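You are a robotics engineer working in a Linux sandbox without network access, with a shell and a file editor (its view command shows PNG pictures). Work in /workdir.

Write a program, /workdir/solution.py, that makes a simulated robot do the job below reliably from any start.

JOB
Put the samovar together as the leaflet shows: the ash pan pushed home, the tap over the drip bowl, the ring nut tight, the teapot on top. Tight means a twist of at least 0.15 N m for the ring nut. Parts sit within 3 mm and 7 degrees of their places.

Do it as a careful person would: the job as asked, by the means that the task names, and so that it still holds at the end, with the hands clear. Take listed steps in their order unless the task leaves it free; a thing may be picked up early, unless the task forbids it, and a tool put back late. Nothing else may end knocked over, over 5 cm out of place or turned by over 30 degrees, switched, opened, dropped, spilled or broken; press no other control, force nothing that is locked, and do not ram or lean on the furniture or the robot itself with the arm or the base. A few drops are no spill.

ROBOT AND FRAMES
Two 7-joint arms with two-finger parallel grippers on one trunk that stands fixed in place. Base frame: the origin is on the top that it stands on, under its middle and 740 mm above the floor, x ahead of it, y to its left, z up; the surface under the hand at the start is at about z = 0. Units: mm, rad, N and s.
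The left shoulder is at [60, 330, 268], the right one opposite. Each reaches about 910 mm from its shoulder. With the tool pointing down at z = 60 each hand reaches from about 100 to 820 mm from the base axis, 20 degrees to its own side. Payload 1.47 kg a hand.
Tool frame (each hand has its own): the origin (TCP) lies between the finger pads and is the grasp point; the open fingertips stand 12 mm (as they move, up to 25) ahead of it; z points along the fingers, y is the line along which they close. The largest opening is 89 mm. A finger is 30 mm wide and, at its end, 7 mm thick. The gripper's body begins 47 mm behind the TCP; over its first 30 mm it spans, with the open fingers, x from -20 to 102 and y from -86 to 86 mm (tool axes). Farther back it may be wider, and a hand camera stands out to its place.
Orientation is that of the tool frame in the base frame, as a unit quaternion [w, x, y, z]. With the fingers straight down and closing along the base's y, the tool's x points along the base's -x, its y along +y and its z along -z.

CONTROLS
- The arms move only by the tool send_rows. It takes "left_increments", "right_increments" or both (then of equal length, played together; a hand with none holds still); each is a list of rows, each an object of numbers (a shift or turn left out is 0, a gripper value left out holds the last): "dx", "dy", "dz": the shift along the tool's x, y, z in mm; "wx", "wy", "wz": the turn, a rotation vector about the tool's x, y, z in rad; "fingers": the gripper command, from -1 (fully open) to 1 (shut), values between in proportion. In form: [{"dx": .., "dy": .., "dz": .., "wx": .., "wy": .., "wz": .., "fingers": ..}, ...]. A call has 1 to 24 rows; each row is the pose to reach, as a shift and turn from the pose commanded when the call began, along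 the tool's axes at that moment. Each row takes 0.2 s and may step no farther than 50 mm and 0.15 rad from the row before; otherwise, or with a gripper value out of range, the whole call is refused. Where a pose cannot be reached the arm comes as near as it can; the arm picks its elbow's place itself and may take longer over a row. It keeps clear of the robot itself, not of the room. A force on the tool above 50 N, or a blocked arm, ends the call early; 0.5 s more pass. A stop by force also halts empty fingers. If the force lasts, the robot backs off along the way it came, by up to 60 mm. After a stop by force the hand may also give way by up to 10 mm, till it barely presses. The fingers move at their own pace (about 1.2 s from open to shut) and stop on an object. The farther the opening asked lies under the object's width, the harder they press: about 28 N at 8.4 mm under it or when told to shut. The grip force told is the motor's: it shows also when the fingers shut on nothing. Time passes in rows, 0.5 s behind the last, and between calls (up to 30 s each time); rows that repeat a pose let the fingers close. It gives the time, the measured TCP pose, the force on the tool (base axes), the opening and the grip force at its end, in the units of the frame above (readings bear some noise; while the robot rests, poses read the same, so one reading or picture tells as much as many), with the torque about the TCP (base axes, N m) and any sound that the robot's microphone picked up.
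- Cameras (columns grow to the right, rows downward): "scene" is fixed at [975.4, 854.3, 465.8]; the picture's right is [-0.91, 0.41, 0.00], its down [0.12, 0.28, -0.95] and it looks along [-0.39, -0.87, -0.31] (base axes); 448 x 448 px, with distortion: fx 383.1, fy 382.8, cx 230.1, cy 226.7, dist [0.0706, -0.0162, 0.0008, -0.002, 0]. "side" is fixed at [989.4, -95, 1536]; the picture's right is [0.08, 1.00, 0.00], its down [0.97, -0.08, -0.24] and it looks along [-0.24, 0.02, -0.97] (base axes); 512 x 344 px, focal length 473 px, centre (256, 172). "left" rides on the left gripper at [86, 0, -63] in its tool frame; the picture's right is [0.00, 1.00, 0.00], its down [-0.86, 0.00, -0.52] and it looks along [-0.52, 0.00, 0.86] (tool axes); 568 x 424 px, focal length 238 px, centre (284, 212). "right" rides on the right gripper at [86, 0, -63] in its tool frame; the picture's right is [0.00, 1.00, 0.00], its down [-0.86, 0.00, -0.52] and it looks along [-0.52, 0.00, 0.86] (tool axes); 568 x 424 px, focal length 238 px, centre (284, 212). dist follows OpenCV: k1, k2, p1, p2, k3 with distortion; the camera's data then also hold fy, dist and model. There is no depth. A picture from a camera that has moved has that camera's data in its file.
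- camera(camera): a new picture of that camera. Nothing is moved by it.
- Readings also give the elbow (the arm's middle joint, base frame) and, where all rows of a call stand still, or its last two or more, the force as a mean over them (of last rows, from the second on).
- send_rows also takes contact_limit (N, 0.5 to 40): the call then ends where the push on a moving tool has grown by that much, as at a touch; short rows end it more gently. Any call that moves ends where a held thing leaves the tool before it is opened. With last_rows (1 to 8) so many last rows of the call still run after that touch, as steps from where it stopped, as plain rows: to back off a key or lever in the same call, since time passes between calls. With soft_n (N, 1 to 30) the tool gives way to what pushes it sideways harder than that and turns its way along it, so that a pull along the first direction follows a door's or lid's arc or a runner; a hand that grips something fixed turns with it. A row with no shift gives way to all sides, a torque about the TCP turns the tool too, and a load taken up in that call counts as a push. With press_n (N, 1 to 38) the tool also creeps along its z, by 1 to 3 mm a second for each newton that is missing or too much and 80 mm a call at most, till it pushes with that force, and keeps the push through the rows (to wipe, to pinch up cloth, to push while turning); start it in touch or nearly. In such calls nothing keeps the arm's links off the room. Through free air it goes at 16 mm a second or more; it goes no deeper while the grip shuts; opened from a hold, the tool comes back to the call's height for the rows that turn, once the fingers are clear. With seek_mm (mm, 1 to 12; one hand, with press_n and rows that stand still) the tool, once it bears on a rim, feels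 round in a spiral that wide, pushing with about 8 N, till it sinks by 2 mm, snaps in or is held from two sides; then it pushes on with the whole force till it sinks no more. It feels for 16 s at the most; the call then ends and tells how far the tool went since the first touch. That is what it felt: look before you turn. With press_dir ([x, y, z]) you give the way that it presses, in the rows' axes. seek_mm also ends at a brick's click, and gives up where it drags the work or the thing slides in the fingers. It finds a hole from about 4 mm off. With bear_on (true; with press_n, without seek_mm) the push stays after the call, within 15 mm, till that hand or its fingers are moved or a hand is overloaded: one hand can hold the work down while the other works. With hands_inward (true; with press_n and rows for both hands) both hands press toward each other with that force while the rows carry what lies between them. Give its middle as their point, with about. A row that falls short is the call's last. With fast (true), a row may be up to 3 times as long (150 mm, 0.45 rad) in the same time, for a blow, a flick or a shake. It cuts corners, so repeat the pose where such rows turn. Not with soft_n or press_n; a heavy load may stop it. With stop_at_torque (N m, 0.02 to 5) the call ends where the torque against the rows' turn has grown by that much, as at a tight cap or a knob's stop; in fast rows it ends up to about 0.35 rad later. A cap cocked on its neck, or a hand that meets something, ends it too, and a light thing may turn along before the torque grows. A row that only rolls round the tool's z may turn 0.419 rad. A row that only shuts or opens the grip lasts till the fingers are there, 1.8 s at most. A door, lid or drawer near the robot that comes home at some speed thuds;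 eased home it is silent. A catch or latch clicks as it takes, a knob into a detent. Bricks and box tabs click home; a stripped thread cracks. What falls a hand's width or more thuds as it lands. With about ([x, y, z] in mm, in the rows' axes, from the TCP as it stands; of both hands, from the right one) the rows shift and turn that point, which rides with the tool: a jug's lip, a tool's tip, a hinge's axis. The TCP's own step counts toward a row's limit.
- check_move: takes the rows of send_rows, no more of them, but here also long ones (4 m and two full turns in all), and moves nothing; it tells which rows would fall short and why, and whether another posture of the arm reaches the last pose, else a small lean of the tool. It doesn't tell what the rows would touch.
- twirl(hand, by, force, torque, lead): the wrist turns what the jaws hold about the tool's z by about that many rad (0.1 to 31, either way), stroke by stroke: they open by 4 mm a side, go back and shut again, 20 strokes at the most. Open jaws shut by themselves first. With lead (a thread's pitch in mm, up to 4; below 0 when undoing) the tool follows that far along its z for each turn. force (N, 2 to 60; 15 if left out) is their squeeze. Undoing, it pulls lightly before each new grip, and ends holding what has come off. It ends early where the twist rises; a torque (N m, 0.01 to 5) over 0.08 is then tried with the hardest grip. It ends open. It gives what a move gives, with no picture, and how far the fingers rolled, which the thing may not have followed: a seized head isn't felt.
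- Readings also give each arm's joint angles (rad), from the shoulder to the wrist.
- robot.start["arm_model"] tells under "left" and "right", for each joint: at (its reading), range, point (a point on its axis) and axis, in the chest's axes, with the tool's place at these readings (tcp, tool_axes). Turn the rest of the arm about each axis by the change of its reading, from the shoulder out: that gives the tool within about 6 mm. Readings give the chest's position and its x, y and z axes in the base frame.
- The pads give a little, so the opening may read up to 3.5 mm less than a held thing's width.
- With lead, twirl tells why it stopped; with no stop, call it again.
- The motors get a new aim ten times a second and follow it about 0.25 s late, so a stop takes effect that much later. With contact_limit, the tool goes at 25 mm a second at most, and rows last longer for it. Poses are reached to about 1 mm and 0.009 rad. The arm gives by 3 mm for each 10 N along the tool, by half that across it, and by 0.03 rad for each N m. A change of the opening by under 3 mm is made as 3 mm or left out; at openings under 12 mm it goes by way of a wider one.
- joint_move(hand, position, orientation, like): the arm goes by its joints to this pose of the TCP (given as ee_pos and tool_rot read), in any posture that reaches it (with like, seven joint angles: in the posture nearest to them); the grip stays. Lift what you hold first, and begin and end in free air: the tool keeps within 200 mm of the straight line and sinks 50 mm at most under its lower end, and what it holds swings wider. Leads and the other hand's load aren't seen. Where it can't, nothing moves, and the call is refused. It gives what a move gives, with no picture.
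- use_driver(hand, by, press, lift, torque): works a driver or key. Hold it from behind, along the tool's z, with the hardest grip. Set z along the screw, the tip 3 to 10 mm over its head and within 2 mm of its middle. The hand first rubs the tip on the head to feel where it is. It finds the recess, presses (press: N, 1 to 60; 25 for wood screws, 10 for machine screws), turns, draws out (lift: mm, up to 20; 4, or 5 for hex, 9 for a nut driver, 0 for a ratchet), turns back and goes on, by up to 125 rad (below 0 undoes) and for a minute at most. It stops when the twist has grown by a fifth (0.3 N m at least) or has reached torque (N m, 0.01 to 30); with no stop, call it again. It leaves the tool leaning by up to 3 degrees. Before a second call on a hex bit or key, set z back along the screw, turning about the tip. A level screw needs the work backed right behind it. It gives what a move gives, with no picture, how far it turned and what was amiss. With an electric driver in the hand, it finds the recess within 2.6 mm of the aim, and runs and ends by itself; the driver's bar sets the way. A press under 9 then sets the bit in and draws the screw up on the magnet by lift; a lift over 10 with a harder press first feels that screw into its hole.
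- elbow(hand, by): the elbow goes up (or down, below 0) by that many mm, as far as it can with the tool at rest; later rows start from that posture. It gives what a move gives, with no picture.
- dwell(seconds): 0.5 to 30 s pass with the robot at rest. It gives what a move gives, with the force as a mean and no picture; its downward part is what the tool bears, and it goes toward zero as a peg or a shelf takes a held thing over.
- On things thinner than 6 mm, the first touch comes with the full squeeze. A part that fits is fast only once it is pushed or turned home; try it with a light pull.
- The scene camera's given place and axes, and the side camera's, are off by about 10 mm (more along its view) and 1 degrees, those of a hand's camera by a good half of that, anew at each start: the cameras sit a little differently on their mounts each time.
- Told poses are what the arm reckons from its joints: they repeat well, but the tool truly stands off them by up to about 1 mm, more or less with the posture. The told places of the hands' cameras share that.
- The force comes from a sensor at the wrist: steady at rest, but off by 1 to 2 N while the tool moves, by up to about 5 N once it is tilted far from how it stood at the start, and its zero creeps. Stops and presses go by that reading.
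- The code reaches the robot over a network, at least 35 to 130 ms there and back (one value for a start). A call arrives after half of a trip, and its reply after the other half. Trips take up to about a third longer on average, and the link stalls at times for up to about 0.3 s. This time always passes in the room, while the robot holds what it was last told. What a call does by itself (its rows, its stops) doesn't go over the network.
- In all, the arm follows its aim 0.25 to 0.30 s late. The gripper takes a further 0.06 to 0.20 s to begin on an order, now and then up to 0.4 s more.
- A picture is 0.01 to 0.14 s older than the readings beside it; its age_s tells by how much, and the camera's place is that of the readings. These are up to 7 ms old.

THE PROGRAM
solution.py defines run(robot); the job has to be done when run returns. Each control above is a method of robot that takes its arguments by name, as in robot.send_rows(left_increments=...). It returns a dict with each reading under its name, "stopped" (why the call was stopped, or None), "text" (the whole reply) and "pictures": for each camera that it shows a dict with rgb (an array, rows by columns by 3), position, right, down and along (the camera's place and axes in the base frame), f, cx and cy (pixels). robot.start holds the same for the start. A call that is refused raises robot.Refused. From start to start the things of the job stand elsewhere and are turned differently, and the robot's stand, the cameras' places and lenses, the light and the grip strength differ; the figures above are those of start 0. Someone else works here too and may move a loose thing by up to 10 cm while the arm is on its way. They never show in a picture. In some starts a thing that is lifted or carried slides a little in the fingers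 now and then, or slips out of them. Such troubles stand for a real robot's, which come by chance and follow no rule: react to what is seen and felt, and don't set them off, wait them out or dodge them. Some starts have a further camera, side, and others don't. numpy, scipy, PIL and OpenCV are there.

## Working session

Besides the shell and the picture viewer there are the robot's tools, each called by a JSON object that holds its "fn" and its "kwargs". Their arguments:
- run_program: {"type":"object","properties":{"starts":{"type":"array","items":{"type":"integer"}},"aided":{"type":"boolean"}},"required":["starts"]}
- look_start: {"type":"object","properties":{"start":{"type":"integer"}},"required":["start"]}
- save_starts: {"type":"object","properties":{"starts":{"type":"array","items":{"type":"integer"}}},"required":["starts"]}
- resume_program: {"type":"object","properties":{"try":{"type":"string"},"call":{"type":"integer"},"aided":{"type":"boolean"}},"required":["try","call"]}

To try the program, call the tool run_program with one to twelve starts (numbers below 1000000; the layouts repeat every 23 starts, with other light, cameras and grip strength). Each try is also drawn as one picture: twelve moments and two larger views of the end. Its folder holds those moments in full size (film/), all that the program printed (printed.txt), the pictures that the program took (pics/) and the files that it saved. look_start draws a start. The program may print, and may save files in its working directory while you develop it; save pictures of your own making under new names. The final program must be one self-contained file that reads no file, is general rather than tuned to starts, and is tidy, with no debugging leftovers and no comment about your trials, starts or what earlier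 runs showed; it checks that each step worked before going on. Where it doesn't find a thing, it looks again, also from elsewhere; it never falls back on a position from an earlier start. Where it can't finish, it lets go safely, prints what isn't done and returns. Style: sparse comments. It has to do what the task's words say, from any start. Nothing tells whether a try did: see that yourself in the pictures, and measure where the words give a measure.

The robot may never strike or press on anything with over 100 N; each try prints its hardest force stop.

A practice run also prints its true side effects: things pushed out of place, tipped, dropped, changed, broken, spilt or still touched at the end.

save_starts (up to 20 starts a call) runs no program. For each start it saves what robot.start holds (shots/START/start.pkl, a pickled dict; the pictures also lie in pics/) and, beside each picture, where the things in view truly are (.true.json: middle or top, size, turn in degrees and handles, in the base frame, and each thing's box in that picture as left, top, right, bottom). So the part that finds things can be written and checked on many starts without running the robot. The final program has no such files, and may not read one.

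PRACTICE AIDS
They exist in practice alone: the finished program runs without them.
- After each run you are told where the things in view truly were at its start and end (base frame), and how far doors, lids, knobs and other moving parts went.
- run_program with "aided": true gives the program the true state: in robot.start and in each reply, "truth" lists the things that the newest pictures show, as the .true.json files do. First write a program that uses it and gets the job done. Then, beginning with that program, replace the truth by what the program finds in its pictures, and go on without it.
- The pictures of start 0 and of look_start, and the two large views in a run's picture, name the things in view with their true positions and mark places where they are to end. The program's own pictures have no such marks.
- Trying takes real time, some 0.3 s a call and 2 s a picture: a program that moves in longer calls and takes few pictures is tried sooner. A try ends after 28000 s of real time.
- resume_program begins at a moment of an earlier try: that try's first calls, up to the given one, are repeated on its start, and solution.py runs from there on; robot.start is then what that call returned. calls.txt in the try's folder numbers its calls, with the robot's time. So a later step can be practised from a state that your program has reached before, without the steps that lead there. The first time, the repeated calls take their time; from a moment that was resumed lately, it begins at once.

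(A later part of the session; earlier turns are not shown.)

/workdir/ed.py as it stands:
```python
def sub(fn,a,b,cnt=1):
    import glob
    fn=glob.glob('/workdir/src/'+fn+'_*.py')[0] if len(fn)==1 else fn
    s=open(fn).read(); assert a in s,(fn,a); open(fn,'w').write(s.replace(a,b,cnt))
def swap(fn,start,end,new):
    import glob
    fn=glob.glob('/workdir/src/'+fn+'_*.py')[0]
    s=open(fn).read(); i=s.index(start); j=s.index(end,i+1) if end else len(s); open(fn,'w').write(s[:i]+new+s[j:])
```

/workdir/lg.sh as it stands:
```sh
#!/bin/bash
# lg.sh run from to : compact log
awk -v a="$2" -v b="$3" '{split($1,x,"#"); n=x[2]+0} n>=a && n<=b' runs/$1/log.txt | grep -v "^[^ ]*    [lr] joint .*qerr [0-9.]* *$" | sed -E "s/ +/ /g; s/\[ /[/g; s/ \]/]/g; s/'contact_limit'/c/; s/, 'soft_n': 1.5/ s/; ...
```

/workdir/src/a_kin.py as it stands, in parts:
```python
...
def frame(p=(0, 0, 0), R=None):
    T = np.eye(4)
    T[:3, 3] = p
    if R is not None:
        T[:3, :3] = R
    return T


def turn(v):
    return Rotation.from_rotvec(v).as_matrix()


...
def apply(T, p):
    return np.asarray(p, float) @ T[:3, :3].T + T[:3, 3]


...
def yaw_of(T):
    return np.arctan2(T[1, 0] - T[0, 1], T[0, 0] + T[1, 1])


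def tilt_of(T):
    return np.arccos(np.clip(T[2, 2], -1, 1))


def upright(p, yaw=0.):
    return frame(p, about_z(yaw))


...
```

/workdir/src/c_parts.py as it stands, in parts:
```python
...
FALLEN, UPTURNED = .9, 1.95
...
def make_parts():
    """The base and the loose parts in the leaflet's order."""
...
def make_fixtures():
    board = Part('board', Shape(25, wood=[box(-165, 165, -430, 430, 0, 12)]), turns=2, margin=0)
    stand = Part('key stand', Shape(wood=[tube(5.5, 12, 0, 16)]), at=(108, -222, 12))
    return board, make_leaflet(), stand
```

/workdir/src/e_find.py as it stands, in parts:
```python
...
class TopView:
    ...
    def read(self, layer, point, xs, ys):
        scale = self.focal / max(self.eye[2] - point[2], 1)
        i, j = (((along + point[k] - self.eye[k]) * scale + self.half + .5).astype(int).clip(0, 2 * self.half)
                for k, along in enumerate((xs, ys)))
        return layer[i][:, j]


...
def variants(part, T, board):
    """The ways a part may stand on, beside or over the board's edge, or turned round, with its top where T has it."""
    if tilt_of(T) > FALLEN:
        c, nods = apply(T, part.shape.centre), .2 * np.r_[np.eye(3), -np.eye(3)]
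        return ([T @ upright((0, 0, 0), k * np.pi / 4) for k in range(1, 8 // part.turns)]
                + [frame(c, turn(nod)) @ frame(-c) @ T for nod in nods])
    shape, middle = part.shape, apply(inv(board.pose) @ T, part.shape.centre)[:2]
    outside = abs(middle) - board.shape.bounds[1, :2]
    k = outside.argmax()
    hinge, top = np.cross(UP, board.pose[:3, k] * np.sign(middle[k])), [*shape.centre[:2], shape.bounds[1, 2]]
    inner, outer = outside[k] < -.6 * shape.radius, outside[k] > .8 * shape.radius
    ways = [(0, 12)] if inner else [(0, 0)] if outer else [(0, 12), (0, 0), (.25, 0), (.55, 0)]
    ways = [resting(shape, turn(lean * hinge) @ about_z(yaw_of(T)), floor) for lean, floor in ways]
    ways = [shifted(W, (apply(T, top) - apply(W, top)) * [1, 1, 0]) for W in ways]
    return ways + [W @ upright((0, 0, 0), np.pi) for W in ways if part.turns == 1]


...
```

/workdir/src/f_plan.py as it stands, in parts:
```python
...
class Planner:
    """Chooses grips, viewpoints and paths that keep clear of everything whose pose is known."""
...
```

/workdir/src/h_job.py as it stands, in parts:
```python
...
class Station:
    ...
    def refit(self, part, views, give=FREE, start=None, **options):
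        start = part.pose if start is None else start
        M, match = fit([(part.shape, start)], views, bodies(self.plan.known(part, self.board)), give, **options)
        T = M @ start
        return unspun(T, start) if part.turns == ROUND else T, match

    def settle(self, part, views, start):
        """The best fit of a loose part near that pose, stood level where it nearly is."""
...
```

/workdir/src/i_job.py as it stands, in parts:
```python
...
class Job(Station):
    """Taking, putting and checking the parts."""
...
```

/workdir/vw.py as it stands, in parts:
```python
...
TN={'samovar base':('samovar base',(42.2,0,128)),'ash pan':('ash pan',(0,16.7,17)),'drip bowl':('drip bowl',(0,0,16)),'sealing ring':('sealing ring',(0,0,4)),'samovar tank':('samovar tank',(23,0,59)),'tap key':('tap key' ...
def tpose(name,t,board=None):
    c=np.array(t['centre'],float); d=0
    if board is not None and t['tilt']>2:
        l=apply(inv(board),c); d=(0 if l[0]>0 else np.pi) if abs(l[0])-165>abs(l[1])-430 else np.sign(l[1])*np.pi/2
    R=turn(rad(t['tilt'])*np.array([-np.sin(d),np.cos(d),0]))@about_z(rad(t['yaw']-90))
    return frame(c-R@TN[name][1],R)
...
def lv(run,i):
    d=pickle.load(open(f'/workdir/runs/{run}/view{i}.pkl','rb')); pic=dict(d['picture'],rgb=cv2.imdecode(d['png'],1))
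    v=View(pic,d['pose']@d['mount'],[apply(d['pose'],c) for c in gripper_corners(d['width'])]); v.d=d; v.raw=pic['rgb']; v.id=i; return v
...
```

```bash
cd /workdir; cat vw.py; cat devtail.py; ls runs | tail -12; ls runs/030_start8017 | head -20; ./lg.sh 030_start8029 0 100 150 | grep -E "found|SETB"
```

```text
import glob,pickle,sys,json,os,time
for f in sorted(glob.glob('/workdir/src/[a-z]_*.py')): exec(compile(open(f).read(),f,'exec'))
np.set_printoptions(precision=1,suppress=True,linewidth=170)
TN={'samovar base':('samovar base',(42.2,0,128)),'ash pan':('ash pan',(0,16.7,17)),'drip bowl':('drip bowl',(0,0,16)),'sealing ring':('sealing ring',(0,0,4)),'samovar tank':('samovar tank',(23,0,59)),'tap key':('tap key',(0,0,26)),'tank lid':('tank lid',(0,0,15)),'ring nut':('ring nut',(0,0,9)),'crown':('samovar crown',(0,0,20)),'teapot':('small teapot',(0,0,33)),'infuser':('tea infuser',(0,0,23)),'teapot lid':('teapot lid',(0,0,21.5)),'leaflet':('samovar leaflet',(0,0,132.5))}
def tpose(name,t,board=None):
    c=np.array(t['centre'],float); d=0
    if board is not None and t['tilt']>2:
        l=apply(inv(board),c); d=(0 if l[0]>0 else np.pi) if abs(l[0])-165>abs(l[1])-430 else np.sign(l[1])*np.pi/2
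    R=turn(rad(t['tilt'])*np.array([-np.sin(d),np.cos(d),0]))@about_z(rad(t['yaw']-90))
    return frame(c-R@TN[name][1],R)
_b,_p=make_parts(); PARTS={p.name:p for p in [_b,*_p,*make_fixtures()]}
def P(n): return [p for k,p in PARTS.items() if k==n or k.endswith(' '+n) or (n=='cap' and k=='teapot lid')][0]
def lv(run,i):
    d=pickle.load(open(f'/workdir/runs/{run}/view{i}.pkl','rb')); pic=dict(d['picture'],rgb=cv2.imdecode(d['png'],1))
    v=View(pic,d['pose']@d['mount'],[apply(d['pose'],c) for c in gripper_corners(d['width'])]); v.d=d; v.raw=pic['rgb']; v.id=i; return v
def tp(v,n): p=P(n); return tpose(p.name,v.d['truth'][TN[p.name][0]])
def zoom(v,c,span,over=(),size=400,step=2.5,up=True):
    u=v.project(np.array(c,float)); k=size/(span*v.focal/apply(v.back,c)[2])
    d=v.project(np.array(c,float)+UP)-u; a=-np.pi/2-np.arctan2(d[1],d[0]) if up and norm(d)*norm(v.eye-c)/v.focal>.3 else 0
    A=k*np.array([[np.cos(a),-np.sin(a)],[np.sin(a),np.cos(a)]]); M=np.c_[A,size/2-A@u]
    im=cv2.warpAffine((255*(v.raw/255)**.7).astype(np.uint8),M,(size,size),flags=cv2.INTER_CUBIC)
    for sh,T in over:
        p,t,w=sh.outline(apply(inv(T),v.eye),step)
        for q,b in zip(v.project(apply(T,p))@A.T+M[:,2],w): cv2.circle(im,(int(q[0]+.5),int(q[1]+.5)),1,(0,255,0) if b==1 else (0,255,255),-1)
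    cv2.putText(im,str(getattr(v,'id','')),(3,14),0,.5,(255,0,255)); return im
def sheet(ims,cols=4,fn='/workdir/v/a.png'):
    cols=min(cols,len(ims)); ims=ims+[ims[0]*0]*(-len(ims)%cols); cv2.imwrite(fn,np.vstack([np.hstack(ims[i:i+cols]) for i in range(0,len(ims),cols)])[...,::-1])
SURVEYS=['008_start1016','008_start1027','008_start1030']+[os.path.basename(r) for r in sorted(glob.glob('/workdir/runs/009*'))]
def survey(run):
    views=[lv(run,i) for i in range(14 if run<'010' else 16)]; T={}
    for v in views: T.update(v.d['truth'] or {})
    for t in T.values(): t.setdefault('tilt',0)
    d=T['turkish delight box']['centre']; board=frame([d[0]+294,d[1]-285,0])
    poses={n:tpose(n,T[k[0]],board) for n,k in TN.items() if k[0] in T}; poses['board']=board
    return views,poses,T
def closeups(name,runs=None,maxd=260,loose=True):
    """(run,i,dist,elev) of logged views that show the part near"""
    out=[]; p=P(name)
    for r in runs or sorted(glob.glob('/workdir/runs/008*')):
        r=os.path.basename(r)
        for i in range(14,400):
            f=f'/workdir/runs/{r}/view{i}.pkl'
            if not os.path.exists(f): break
            d=pickle.load(open(f,'rb')); t=(d['truth'] or {}).get(TN[p.name][0])
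            if not t or t.get('tilt',0)>1 or (loose and t['centre'][2]>75): continue
            C=d['pose']@d['mount']; c=apply(inv(C),t['centre'])
            if norm(c)<maxd and abs(c[0])<.7*c[2] and -.6*c[2]<c[1]<.2*c[2] and d['load']!=p.name: out.append((r,i,round(norm(c)),round(np.degrees(np.arcsin(unit(C[:3,3]-t['centre'])[2])))))
    return out


# ---- development only
import pickle,time,functools,traceback
np.set_printoptions(precision=1,suppress=True,linewidth=200)
TN={'samovar base':('samovar base',(42.2,0,128)),'ash pan':('ash pan',(0,16.7,17)),'drip bowl':('drip bowl',(0,0,16)),'sealing ring':('sealing ring',(0,0,4)),'samovar tank':('samovar tank',(23,0,59)),'tap key':('tap key',(0,0,26)),'tank lid':('tank lid',(0,0,15)),'ring nut':('ring nut',(0,0,9)),'crown':('samovar crown',(0,0,20)),'teapot':('small teapot',(0,0,33)),'infuser':('tea infuser',(0,0,23)),'teapot lid':('teapot lid',(0,0,21.5)),'leaflet':('samovar leaflet',(0,0,132.5))}
LOGF=open('log.txt','w'); TRUTH={}; FRESH={}; ST=dict(t=0,n=0,pic=0,job=None); T0=time.time()
def log(*a): print(f"{ST['t']:.0f}s#{ST['n']}",*a,file=LOGF,flush=True)
def tpose(name,t,board=None):
    c=np.array(t['centre'],float); d=0
    if board is not None and t['tilt']>2:
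        l=apply(inv(board),c); d=(0 if l[0]>0 else np.pi) if abs(l[0])-165>abs(l[1])-430 else np.sign(l[1])*np.pi/2
    R=turn(rad(t['tilt'])*np.array([-np.sin(d),np.cos(d),0]))@about_z(rad(t['yaw']-90))
    return frame(c-R@TN[name][1],R)
class Proxy:
    def __init__(s,r):
        s.r=r; s.start=r.start; s.Refused=r.Refused
        for t in r.start.get('truth') or []: TRUTH[t['name']]=t
    def __getattr__(s,k):
        def f(**kw):
            ST['n']+=1
            try: r=getattr(s.r,k)(**kw)
            except s.Refused as e: log('  REFUSED',k,e,kw if k=='joint_move' else ''); raise
            ST['t']=r.get('time_s',ST['t'])
            if k=='camera':
                FRESH.clear()
                for t in r.get('truth') or []: TRUTH[t['name']]=FRESH[t['name']]=t
                r['pictures'][kw['camera']]['truth']=dict(FRESH)
                return r
            h=kw.get('hand') or ('left' if 'left_increments' in kw else 'right'); rows=kw.get(h+'_increments')
            if h+'_ee_pos' in r:
                d=np.array([rows[-1].get(a,0) for a in('dx','dy','dz')]) if rows else ''
                x=' qerr %.2f'%abs(np.array(r[h+'_joint angles'])-kw['like']).max() if 'like' in kw else ''
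                log('  ',h[0],k[:5],d,{a:b for a,b in kw.items() if a not in('hand','position','orientation','like',h+'_increments')} or '','at',np.array(r[h+'_ee_pos']),'F',np.array(r[h+'_force']),'w',r[h+'_width'],r[h+'_grasp_force'],x,r['stopped'] or '',np.round(r[h+'_joint angles'],2).tolist() if 'blocked' in (r['stopped'] or '') else '',*[l for l in r['text'].split('\n') if 'sound' in l.lower() or 'heard' in l.lower()])
            if k in('twirl',) or 'stop_at_torque' in kw: log('    TEXT',r[h+'_wrist_torque'],r['text'][r['text'].find('chest axes'):][60:].replace('\n',' | '))
            return r
        return f
_view=Hand.view
def view(s,picture):
    v=_view(s,picture); pose=s.pose_in(picture); v.id=ST['pic']; ST['pic']+=1; j=ST['job']
    pickle.dump(dict(picture={k:picture[k] for k in('f','cx','cy')},png=cv2.imencode('.png',picture['rgb'])[1],pose=pose,mount=s.mount,width=s.width,hand=s.name,truth=picture.get('truth'),call=ST['n'],poses={t.name:t.pose for t in j.plan.things},load=s.load and s.load.name,held=s.held),open(f'view{v.id}.pkl','wb'))
    return v
Hand.view=view
def versus(part,T):
    t=TRUTH.get(TN.get(part.name,[0])[0])
    if not t: return ''
    e=(np.degrees(yaw_of(T))+90-t['yaw']+180/part.turns)%(360/part.turns)-180/part.turns
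    return f"err {apply(T,TN[part.name][1])-t['centre']} tilt {np.degrees(tilt_of(T)):.1f}/{t['tilt']}"+(f" yaw {e:.1f}" if part.turns<ROUND else '')+('' if t['name'] in FRESH else ' (old)')
_refit=Job.refit
def refit(s,part,views,*a,**k):
    T,m=_refit(s,part,views,*a,**k); ST.get('quiet') or log('   fit',part.name,[v.id for v in views],f'm={m:.2f}',T[:3,3],versus(part,T)); return T,m
Job.refit=refit
_fit=fit
def fit(*a,**k):
    r=_fit(*a,**k); ST['m']=r[1]; return r
_sight=Job.sight
def sight(s,part,views,focus):
    M=_sight(s,part,views,focus); log('   sight',f"m={ST['m']:.2f}",apply(M,focus)-focus,'yaw %.1f'%np.degrees(yaw_of(M)),versus(part.on,M@part.on.pose)); return M
Job.sight=sight
_measure=Job.measure
def measure(s,part,views):
    r=_measure(s,part,views); t=TRUTH.get(TN[part.name][0]); o=TRUTH.get(TN[part.on.name][0]); h=part.nearest_home()
    log('   MEASURED',part.name,r,h[:3,:3].T@(part.pose[:3,3]-h[:3,3]),'ang %.1f'%np.degrees(apart(part.pose,h)[1]),*(['true',h[:3,:3].T@(tpose(part.name,t)[:3,3]-apply(tpose(part.on.name,dict(o,tilt=0)),part.at)),t['tilt'],versus(part,part.pose)] if t and o else [])); return r
Job.measure=measure
_interpret=Job.interpret
def interpret(s,*a):
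    ST['quiet']=1
    try: _interpret(s,*a)
    finally: ST['quiet']=0
    for p in [s.board,s.leaflet,s.base]+s.loose(): log('   found',p.name,*(['NONE'] if p.pose is None else [p.pose[:3,3],'yaw %.0f tilt %.0f'%(np.degrees(yaw_of(p.pose)),np.degrees(tilt_of(p.pose))),versus(p,p.pose)]))
Job.interpret=interpret
def quietly(name,after):
    f=getattr(Job,name)
    def g(s,*a,**k):
        q=ST.get('quiet'); ST['quiet']=1
        try: r=f(s,*a,**k)
        finally: ST['quiet']=q
        if not q: after(r,*a)
        return r
    setattr(Job,name,g)
quietly('settle',lambda r,p,vs,st:log('   settle',p.name,[v.id for v in vs],f'm={r[1]:.2f}',r[0][:3,3],versus(p,r[0])))
quietly('find',lambda r,ps,*a:[log('   find',p.name,*(['NONE'] if p.pose is None else [p.pose[:3,3],'tilt %.0f'%np.degrees(tilt_of(p.pose)),versus(p,p.pose)])) for p in ps])
quietly('check_load',lambda r,h,v:log('   held',h.load.name,v.id,h.load.pose[:3,3],versus(h.load,h.load.pose),'m=%.2f'%ST['job'].refit(h.load,[v],HELD,blurs=FINE)[1] if 0 else ''))
def traced(cls,name):
    f=getattr(cls,name)
    def g(s,*a,**k):
        log(name,*[x.name for x in a if hasattr(x,'name')],f'(real {time.time()-T0:.0f} cpu {time.process_time():.0f})')
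        try: return f(s,*a,**k)
        except Setback as e:
            if not hasattr(e,'told'): e.told=1; log('SETBACK',name,e); ST.setdefault('sb',[]).append(f"{ST['n']}:{e}")
            raise
    setattr(cls,name,g)
for n in 'move_leaflet mount take grasp insert feed set_down put_away set_aside tighten inspect survey search locate adjust measure square_up'.split():
    if hasattr(Job,n): traced(Job,n)
_init=Job.__init__
def init(s,robot): _init(s,robot); ST['job']=s
Job.__init__=init
def report(job):
    b=TRUTH.get('samovar base')
    for p in job.parts if b else []:
        t=TRUTH.get(TN[p.name][0])
        if t: log('REL',p.name,apply(inv(tpose('samovar base',b)),tpose(p.name,t)[:3,3]),'yaw',t['yaw']-b['yaw'],'tilt',t['tilt'])
_run=run
def run(robot):
    robot=Proxy(robot)
    try: _run(robot)
    except Exception: log(traceback.format_exc()); print(traceback.format_exc()[-400:])
    report(ST['job']); log('END',ST.get('sb'))
026_start8006
027_start8006
028_start8006
029_start8006
030_start8004
030_start8005
030_start8009
030_start8013
030_start8014
030_start8017
030_start8020
030_start8029
calls.txt
film
film.png
log.txt
pics
printed.txt
solution.py
view0.pkl
view1.pkl
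view10.pkl
view100.pkl
view101.pkl
view102.pkl
view103.pkl
view104.pkl
view105.pkl
view106.pkl
view107.pkl
view108.pkl
view109.pkl
57s#39 found board [629.5 -26.3 -0.] yaw 0 tilt 0 
57s#39 found leaflet [636.3 -192.3 152.] yaw 52 tilt 109 err [-0.6 -1.1 1.1] tilt 108.9/108 yaw 3.2
57s#39 found base [600.3 -24.9 12.] yaw -0 tilt 0 err [-0.5 0. 0.] tilt 0.0/0 yaw -0.1
57s#39 found ash pan [701.7 110.2 12.] yaw 96 tilt 0 err [-1. -1.4 -0.] tilt 0.0/0 yaw -0.5
57s#39 found drip bowl [810.3 74.7 46.5] yaw -46 tilt 169 err [3.5 -1.1 7.8] tilt 169.0/27
57s#39 found sealing ring [473.9 9.2 12.] yaw -0 tilt 0 err [-1.1 -0.8 0.] tilt 0.0/0
57s#39 found tank NONE
57s#39 found tap key [771.4 -57.3 12.] yaw 130 tilt 0 err [0.4 -0.3 0.] tilt 0.0/0 yaw -1.1
57s#39 found tank lid [539.6 328.5 12.] yaw 0 tilt 0 err [-0.4 -1.5 0.] tilt 0.0/0 yaw 0.1
57s#39 found ring nut [474.2 9.3 26.5] yaw 163 tilt 178 err [-219.8 354. -3.5] tilt 178.1/0
57s#39 found crown [646.7 -555.7 0.] yaw -0 tilt 0 err [-0.3 -0.7 -0.] tilt 0.0/0
57s#39 found teapot [529.2 158.7 12.] yaw 0 tilt 0 err [-0.8 -2.3 0.] tilt 0.0/0 yaw 0.1
57s#39 found infuser [668.7 299.7 12.] yaw -3 tilt 0 err [-0.3 -1.3 0.] tilt 0.0/0
57s#39 found teapot lid [800.9 292.1 9.8] yaw 0 tilt 28 err [0.1 -2. 0.7] tilt 28.3/27
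184s#95 found board [629.5 -26.3 -0.] yaw 0 tilt 0 
184s#95 found leaflet [447.2 -286.4 93.8] yaw 1 tilt 99 err [-0.8 0.1 -2.3] tilt 98.8/99 yaw 0.7
184s#95 found base [600.3 -24.9 12.] yaw -0 tilt 0 err [-0.5 0. 0.] tilt 0.0/0 yaw -0.1
184s#95 found ash pan [701.9 110.5 12.] yaw 96 tilt 0 err [-0.7 -1.2 0.] tilt 0.0/0 yaw -0.3
184s#95 found drip bowl [809.4 70.3 47.7] yaw 109 tilt 173 err [3.2 -2.4 8.8] tilt 173.4/27
184s#95 found sealing ring [473.9 9.3 12.] yaw -0 tilt 0 err [-1.1 -0.7 0.] tilt 0.0/0
184s#95 found tank [591.3 -234.3 12.] yaw 23 tilt 0 err [0.5 -0.4 0.] tilt 0.0/0 yaw -0.3
184s#95 found tap key [771.3 -57. 12.] yaw 130 tilt 0 err [0.3 0. 0.] tilt 0.0/0 yaw -1.2
184s#95 found tank lid [539.7 328.4 12.] yaw -0 tilt 0 err [-0.3 -1.6 0.] tilt 0.0/0 yaw -0.2
184s#95 found ring nut [694.2 -344.7 12.] yaw -0 tilt 0 err [0.2 0.3 0.] tilt 0.0/0
184s#95 found crown [646.5 -555.3 0.] yaw -0 tilt 0 err [-0.5 -0.3 0.] tilt 0.0/0
184s#95 found teapot [529.3 158.6 12.] yaw 0 tilt 0 err [-0.7 -2.4 0.] tilt 0.0/0 yaw 0.0
184s#95 found infuser [668.9 299.8 12.] yaw 0 tilt 0 err [-0.1 -1.2 0.] tilt 0.0/0
184s#95 found teapot lid [800.1 291.4 10.5] yaw 0 tilt 29 err [-0.4 -2.2 1.3] tilt 29.1/27
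```

```bash
cd /workdir; cat dry.py | head -40; cat > t4.py <<'EOF'
exec(open('/workdir/vw.py').read())
def station(v):
    st=Job.__new__(Job)
    st.base,st.parts=make_parts(); st.board,st.leaflet,st.stand=make_fixtures(); st.hands=[]
    things=[st.board,st.leaflet,st.stand,st.base]+st.parts
    for t in things: t.pose=v.d['poses'].get(t.name)
    st.plan=Planner([],things); st.by={t.name:t for t in things}
    return st
def show(tag,p,T,m,v):
    t=v.d['truth'].get(TN[p.name][0]); e=(np.degrees(yaw_of(T))+90-t['yaw']+180/p.turns)%(360/p.turns)-180/p.turns
    print(tag,p.name,'m=%.2f'%m,apply(T,TN[p.name][1])-t['centre'],'tilt %.0f/%s'%(np.degrees(tilt_of(T)),t['tilt']),'yaw %.1f'%e)
if __name__=='__main__':
  for run,name,sets in (('030_start8017','tank lid',[(75,76,77),(78,79),(81,82),(84,85),(87,88),(90,91)]),('030_start8029','drip bowl',[(79,80),(89,90),(98,99),(100,101)])):
    for ids in sets:
        vs=[lv(run,i) for i in ids]; st=station(vs[0]); p=st.by[name]
        t0=time.time(); T,m=st.settle(p,vs,p.pose); show(f'{ids} {time.time()-t0:.1f}s',p,T,m,vs[-1])
        Tt=tpose(name,vs[-1].d['truth'][TN[name][0]],st.board.pose); T,m=st.refit(p,vs,start=Tt); show('   from truth',p,T,m,vs[-1])
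EOF
export OMP_NUM_THREADS=1 OPENBLAS_NUM_THREADS=1; python3 t4.py
```

```text
"""Kinematic dry run on made-up layouts, with perfect perception."""
import glob,pickle,sys,time,types
for f in sorted(glob.glob('src/[a-z]_*.py')): exec(open(f).read())
np.set_printoptions(precision=0,suppress=True,linewidth=200)
S=pickle.load(open('shots/0/start.pkl','rb'))
NOM={'samovar base':(13,0,42.2,0),'ash pan':(15,162,0,16.7),'drip bowl':(110,140,0,0),'sealing ring':(110,-135,0,0),'samovar tank':(-67,-215,23,0),'tap key':(108,-222,0,0),'tank lid':(-90,355,0,0),'ring nut':(110,-340,0,0),'crown':(-50,-420,0,0),'teapot':(-100,186,0,0),'infuser':(50,280,0,0),'teapot lid':(110,340,0,0)}
REACH={'drip bowl':260,'sealing ring':250,'tap key':250,'ring nut':130,'ash pan':170,'infuser':160,'teapot lid':150,'samovar base':130}
def layout(job,seed):
    rng=np.random.default_rng(seed)
    B=job.board.pose=frame([rng.choice([530,580,580,630]),rng.choice([-175,-175,-125,-125,-75,-75,-25,175]),0])
    job.stand.pose=B@frame(job.stand.at); job.unseen.pose=None
    job.leaflet.pose=B@upright((-320+rng.uniform(-30,35),-243+rng.uniform(-20,20),0),rad(rng.uniform(-10,10)))
    P=[job.base]+job.parts
    def at(p,x,y,yaw):
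        R=about_z(yaw); off=abs(x)>182 or abs(y)>445
        return B@frame(np.array([x,y,0 if off else 12])-R@[*NOM[p.name][2:],0],R)
    for p in P: p.pose=at(p,*NOM[p.name][:2],0)
    def free(p,T):
        a=apply(T,p.balls[:,:3])[:,:2]
        for o in P+[job.leaflet,job.stand]:
            if o is p or (o is job.stand and p.name=='tap key'): continue
            h=cv2.convexHull(apply(o.pose,o.balls[:,:3])[:,:2].astype(np.float32))
            if max(cv2.pointPolygonTest(h,(float(u),float(v)),True) for u,v in cv2.convexHull(a.astype(np.float32))[:,0])>-18 or norm((o.centre()-apply(T,p.shape.centre))[:2])<p.shape.radius: return False
        return True
    for p in [P[i] for i in rng.permutation(len(P))]+[job.base]*(seed%2):
        big=p.shape.radius>100
        for _ in range(25 if not big else 6 if p is not job.base or seed%2==0 else 80):
            r=REACH.get(p.name,100); x,y=np.array(NOM[p.name][:2])+rng.uniform(-r,r,2)
            if abs(x)>(120 if big else 158) or abs(y)>(480 if p.name=='crown' else 420): continue
            T=at(p,x,y,rng.uniform(-np.pi,np.pi))
            if free(p,T): p.pose=T; break
LIE={'infuser':78,'crown':69,'drip bowl':84,'sealing ring':90,'ring nut':90}
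class R:
    start=S
    class Refused(Exception): pass
OUT=[]; CUR=[None]
def jump(s,q): s.q=q; s.pose=s.arm.pose(q)[0]; return True
def move(s,T,pace=20,**k):
    q,ok=s.arm.solve(T,s.q)
    if not ok[0]: OUT.append('unreach')
(75, 76, 77) 0.3s tank lid m=0.71 [-0.4  0.4  0. ] tilt 0/0 yaw -0.2
   from truth tank lid m=0.71 [-0.5  0.5  0.7] tilt 1/0 yaw -0.2
(78, 79) 0.2s tank lid m=0.58 [0.2 0.7 0. ] tilt 0/0 yaw -43.3
   from truth tank lid m=0.72 [0.2 0.7 0.9] tilt 0/0 yaw 0.0
(81, 82) 0.2s tank lid m=0.57 [0.1 0.7 0. ] tilt 0/0 yaw -36.2
   from truth tank lid m=0.70 [0.2 0.8 1.2] tilt 0/0 yaw 0.1
(84, 85) 0.2s tank lid m=0.55 [0.9 0.1 0. ] tilt 0/0 yaw -36.5
   from truth tank lid m=0.68 [0.8 0.1 0.8] tilt 0/0 yaw 0.3
(87, 88) 0.2s tank lid m=0.56 [0.8 0.2 0. ] tilt 0/0 yaw -47.0
   from truth tank lid m=0.68 [0.7 0.2 0.8] tilt 0/0 yaw 0.3
(90, 91) 0.2s tank lid m=0.56 [0.3 0.2 0. ] tilt 0/0 yaw -47.4
   from truth tank lid m=0.71 [0.3 0.3 0.9] tilt 0/0 yaw -0.0
(79, 80) 0.3s drip bowl m=0.48 [ 1.9 -1.4  5.3] tilt 165/26 yaw -3.2
   from truth drip bowl m=0.62 [-0.5 -2.4  0.3] tilt 26/26 yaw -0.0
(89, 90) 0.3s drip bowl m=0.49 [ 0.9 -0.4  7.1] tilt 162/26 yaw -1.4
   from truth drip bowl m=0.60 [-0.5 -2.3  0.5] tilt 26/26 yaw -0.0
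(98, 99) 0.3s drip bowl m=0.50 [ 0.9 -0.4  6.8] tilt 156/26 yaw -5.5
   from truth drip bowl m=0.58 [-0.5 -1.8  0.3] tilt 26/26 yaw -0.3
(100, 101) 0.3s drip bowl m=0.45 [ 1.7 -0.9  5.3] tilt 164/26 yaw -6.2
   from truth drip bowl m=0.63 [-0.4 -2.   0.4] tilt 25/26 yaw -0.1
```

```bash
cd /workdir; cp -r src src_030; python3 - <<'EOF'
from ed import *
sub('e','''        return ([T @ upright((0, 0, 0), k * np.pi / 4) for k in range(1, 8 // part.turns)]
                + [frame(c, turn(nod)) @ frame(-c) @ T for nod in nods])
''','''        righted = variants(part, frame(c - part.shape.centre), board) if tilt_of(T) > UPTURNED else []
        return ([T @ upright((0, 0, 0), k * np.pi / 4) for k in range(1, 8 // part.turns)]
                + [frame(c, turn(nod)) @ frame(-c) @ T for nod in nods] + righted)
''')
sub('e','''    return ways + [W @ upright((0, 0, 0), np.pi) for W in ways if part.turns == 1]
''','''    spins = {1: [np.pi], 2: np.arange(1, 10) * np.pi / 10}.get(part.turns, [])
    return ways + [W @ upright((0, 0, 0), spin) for W in ways for spin in spins]
''')
EOF
export OMP_NUM_THREADS=1 OPENBLAS_NUM_THREADS=1; python3 t4.py
```

```text
(75, 76, 77) 1.3s tank lid m=0.71 [-0.4  0.4  0. ] tilt 0/0 yaw -0.2
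   from truth tank lid m=0.71 [-0.5  0.5  0.7] tilt 1/0 yaw -0.2
(78, 79) 1.0s tank lid m=0.59 [0.2 0.7 0. ] tilt 0/0 yaw 16.1
   from truth tank lid m=0.72 [0.2 0.7 0.9] tilt 0/0 yaw 0.0
(81, 82) 1.0s tank lid m=0.70 [ 0.1  0.7 -0. ] tilt 0/0 yaw 0.1
   from truth tank lid m=0.70 [0.2 0.8 1.2] tilt 0/0 yaw 0.1
(84, 85) 1.1s tank lid m=0.68 [0.9 0.1 0. ] tilt 0/0 yaw 0.3
   from truth tank lid m=0.68 [0.8 0.1 0.8] tilt 0/0 yaw 0.3
(87, 88) 1.0s tank lid m=0.68 [0.8 0.2 0. ] tilt 0/0 yaw 0.2
   from truth tank lid m=0.68 [0.7 0.2 0.8] tilt 0/0 yaw 0.3
(90, 91) 1.1s tank lid m=0.70 [0.3 0.2 0. ] tilt 0/0 yaw -0.0
   from truth tank lid m=0.71 [0.3 0.3 0.9] tilt 0/0 yaw -0.0
(79, 80) 0.6s drip bowl m=0.63 [-0.5 -2.4  0.1] tilt 25/26 yaw -5.0
   from truth drip bowl m=0.62 [-0.5 -2.4  0.3] tilt 26/26 yaw -0.0
(89, 90) 0.6s drip bowl m=0.60 [-0.5 -2.3  0.4] tilt 26/26 yaw -5.0
   from truth drip bowl m=0.60 [-0.5 -2.3  0.5] tilt 26/26 yaw -0.0
(98, 99) 0.5s drip bowl m=0.58 [-0.5 -1.8  0.2] tilt 26/26 yaw -5.2
   from truth drip bowl m=0.58 [-0.5 -1.8  0.3] tilt 26/26 yaw -0.3
(100, 101) 0.6s drip bowl m=0.61 [-0.5 -2.   0.6] tilt 25/26 yaw -5.1
   from truth drip bowl m=0.63 [-0.4 -2.   0.4] tilt 25/26 yaw -0.1
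```

```bash
cd /workdir; python3 - <<'EOF'
from ed import *
sub('e','np.arange(1, 10) * np.pi / 10}','np.arange(1, 18) * np.pi / 18}')
EOF
export OMP_NUM_THREADS=1 OPENBLAS_NUM_THREADS=1; python3 t4.py | grep -v truth; cat fs.py | head -50; cat src/a_kin.py
```

```text
(75, 76, 77) 2.4s tank lid m=0.71 [-0.4  0.4  0. ] tilt 0/0 yaw -0.2
(78, 79) 2.1s tank lid m=0.71 [0.2 0.7 0. ] tilt 0/0 yaw 0.0
(81, 82) 2.1s tank lid m=0.70 [0.1 0.7 0. ] tilt 0/0 yaw 0.1
(84, 85) 2.0s tank lid m=0.68 [ 0.9  0.1 -0. ] tilt 0/0 yaw 0.3
(87, 88) 1.9s tank lid m=0.68 [0.8 0.2 0. ] tilt 0/0 yaw 0.2
(90, 91) 2.0s tank lid m=0.70 [0.3 0.2 0. ] tilt 0/0 yaw -0.0
(79, 80) 0.5s drip bowl m=0.63 [-0.5 -2.4  0.1] tilt 25/26 yaw -5.0
(89, 90) 0.6s drip bowl m=0.60 [-0.5 -2.3  0.4] tilt 26/26 yaw -5.0
(98, 99) 0.6s drip bowl m=0.58 [-0.5 -1.8  0.2] tilt 26/26 yaw -5.2
(100, 101) 0.6s drip bowl m=0.61 [-0.5 -2.   0.6] tilt 25/26 yaw -5.1
import glob,re,sys
for f in sorted(glob.glob(f'runs/{sys.argv[1]}*/log.txt')):
    L=open(f).read().split('\n'); out=[]; cur=None
    for l in L:
        w=l.split()
        if len(w)>2 and w[1]=='mount':
            n=' '.join(w[2:4]).replace(' (real',''); n='cap' if n=='teapot lid' else n.split()[-1][:4]
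            if not out or out[-1][0]!=n: out.append([n,''])
            else: out[-1][1]+='!'
        elif out:
            if 'soft_n' in l and re.search(r"'contact_limit': (2.5|3|5),",l): out[-1][1]+='s' if 'stopped' in l else 'g'
            elif 'soft_n' in l: out[-1][1]+=''
            elif len(w)>1 and w[1] in('adjust','set_aside','put_away','survey','search'): out[-1][1]+={'adjust':'A','set_aside':'M','put_away':'P','survey':'V','search':'?'}[w[1]]
            elif ' twirl ' in l: out[-1][1]+='t'
    n=int(f.split('start')[1].split('/')[0])
    print(n,n%23,*[f'{a}:{b}' for a,b in out],'|',L[-2].split()[0],(re.findall(r'real (\d+) cpu (\d+)',open(f).read()) or [''])[-1])
    if 'END None' not in L[-2]: print('    ',re.sub(r"the |'|samovar ",'',L[-2].split('END')[-1])[:int(sys.argv[2]) if len(sys.argv)>2 else 260])
"""Assemble the samovar in the leaflet's order.

Parts are found by fitting their outlines to hand-camera pictures, grips and
paths are chosen with a model of the arms and the table, and each part is
lowered by feel and checked before the next one is taken.
"""
from contextlib import contextmanager, suppress
from functools import partial
from itertools import combinations, islice, product

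import cv2
import numpy as np
from scipy.optimize import least_squares, linear_sum_assignment
from scipy.sparse.csgraph import dijkstra
from scipy.spatial import ConvexHull
from scipy.spatial.distance import cdist
from scipy.spatial.transform import Rotation

HANDS = ('left', 'right')
UP = np.array([0., 0., 1.])
rad = np.radians
norm = np.linalg.norm


# ---------------------------------------------------------------- frames

def frame(p=(0, 0, 0), R=None):
    T = np.eye(4)
    T[:3, 3] = p
    if R is not None:
        T[:3, :3] = R
    return T


def turn(v):
    return Rotation.from_rotvec(v).as_matrix()


def turn_of(R):
    return Rotation.from_matrix(R).as_rotvec()


def about_z(a):
    return turn([0, 0, a])


def about_y(a):
    return turn([0, a, 0])


def inv(T):
    return frame(-T[:3, :3].T @ T[:3, 3], T[:3, :3].T)


def apply(T, p):
    return np.asarray(p, float) @ T[:3, :3].T + T[:3, 3]


def shifted(T, d):
    T = np.array(T)
    T[..., :3, 3] += d
    return T


def unit(v):
    return v / np.maximum(norm(v, axis=-1, keepdims=True), 1e-9)


def wrap(a):
    return (a + np.pi) % (2 * np.pi) - np.pi


def yaw_of(T):
    return np.arctan2(T[1, 0] - T[0, 1], T[0, 0] + T[1, 1])


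def tilt_of(T):
    return np.arccos(np.clip(T[2, 2], -1, 1))


def upright(p, yaw=0.):
    return frame(p, about_z(yaw))


def hand_axes(heading, pitch):
    """Tool axes with the camera toward `heading` and the fingers leaning that way by `pitch`."""
    return about_z(heading) @ about_y(-pitch) @ np.diag([1., -1., -1.])


def between(A, B, t):
    return frame(A[:3, 3] + t * (B[:3, 3] - A[:3, 3]), A[:3, :3] @ turn(t * turn_of(A[:3, :3].T @ B[:3, :3])))


# ---------------------------------------------------------------- arms

# link, place on the upstretched arm (x, z from the shoulder), radius
ARM_BALLS = [(2, 0, 90, 60), (2, 0, 150, 60), (2, 10, 200, 60), (2, 30, 245, 64), (2, 52, 293, 76), (3, 0, 320, 66),
             (4, -25, 390, 60), (4, -25, 460, 60), (4, -25, 530, 60), (4, -25, 590, 64), (4, -25, 636, 72),
             (5, -101, 620, 58), (5, -101, 675, 54), (5, -101, 722, 48)]


class Arm:
    """Batched kinematics of one arm."""

    def __init__(self, model, chest):
        self.limits = np.array(model['range'])
        self.origin = np.array(model['at'])
        self.axis = unit(np.array(model['axis']) @ chest[:3, :3].T)
        self.point = apply(chest, model['point'])
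        u, _, v = np.linalg.svd(np.array(model['tool_axes']).T)
        self.tool = chest @ frame(model['tcp'], u @ v)
        self.cross = np.array([np.cross(np.eye(3), a) for a in self.axis])
        self.shoulder = self.point[0]
        self.sense = np.sign(self.axis[0, 2])
        straight = self.links(np.zeros((1, 7)))[0]
        self.carrier = [link for link, *_ in ARM_BALLS]
        self.radii = np.array([r for *_, r in ARM_BALLS])
        self.spots = np.array([[*apply(inv(straight[link]), self.shoulder + (x, 0, z)), 1]
                               for link, x, z, _ in ARM_BALLS])

    def links(self, q):
        d = q - self.origin
        M = np.zeros(d.shape + (4, 4))
        M[..., :3, :3] = (np.eye(3) + np.sin(d)[..., None, None] * self.cross
                          + (1 - np.cos(d))[..., None, None] * (self.cross @ self.cross))
        M[..., :3, 3] = self.point - np.einsum('njab,jb->nja', M[..., :3, :3], self.point)
        M[..., 3, 3] = 1
        for j in range(1, 7):
            M[:, j] = M[:, j - 1] @ M[:, j]
        return M

    def pose(self, q):
        return self.links(np.atleast_2d(q))[:, 6] @ self.tool

    def balls(self, q):
        return np.einsum('nkab,kb->nka', self.links(np.atleast_2d(q))[:, self.carrier, :3], self.spots)

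    def solve(self, T, seed=None):
        """Elbow-up joint angles for the poses T, and whether each pose is reached."""
        T = np.asarray(T).reshape(-1, 4, 4)
        if seed is None:
            w = T[:, :3, 3] - 247 * T[:, :3, 2] - self.shoulder
            q = np.tile([0., 0.2, 0., 1.6, 0., 1.2, 0.], (len(T), 1))
            q[:, 0] = self.sense * np.arctan2(w[:, 1], w[:, 0])
            D = self.pose(q)[:, :3, :3].transpose(0, 2, 1) @ T[:, :3, :3]
            q[:, 6] = self.sense * np.arctan2(D[:, 1, 0] - D[:, 0, 1], D[:, 0, 0] + D[:, 1, 1])
        else:
            q = np.array(np.broadcast_to(seed, (len(T), 7)), float)
        ease = np.diag([0, 0, 2., 0, .25, 0, 0])
        for _ in range(22):
            M = self.links(q)
            now = M[:, 6] @ self.tool
            a = np.einsum('njab,jb->nja', M[..., :3, :3], self.axis)
            p = np.einsum('njab,jb->nja', M[..., :3, :3], self.point) + M[..., :3, 3]
            J = np.concatenate([np.cross(a, now[:, None, :3, 3] - p), 200 * a], 2)
            e = np.c_[T[:, :3, 3] - now[:, :3, 3], 200 * turn_of(T[:, :3, :3] @ now[:, :3, :3].transpose(0, 2, 1))]
            miss = norm(e, axis=1)
            H = J @ J.transpose(0, 2, 1) + ease + (.2 + 15 * miss)[:, None, None] * np.eye(7)
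            step = np.linalg.solve(H, J @ e[..., None] - (q @ ease)[..., None])[..., 0]
            q += step / np.maximum(1, abs(step).max(1, keepdims=True) / .5)
            q[:, :6] = np.clip(q[:, :6], self.limits[:6, 0] + .05, self.limits[:6, 1] - .05)
            q[:, 3] = np.maximum(q[:, 3], .5)
        q[:, 6] = wrap(q[:, 6])
        return q, (miss < 1) & (q[:, 3] < 2.8) & (abs(q[:, 6]) < self.limits[6, 1] - .08)
```

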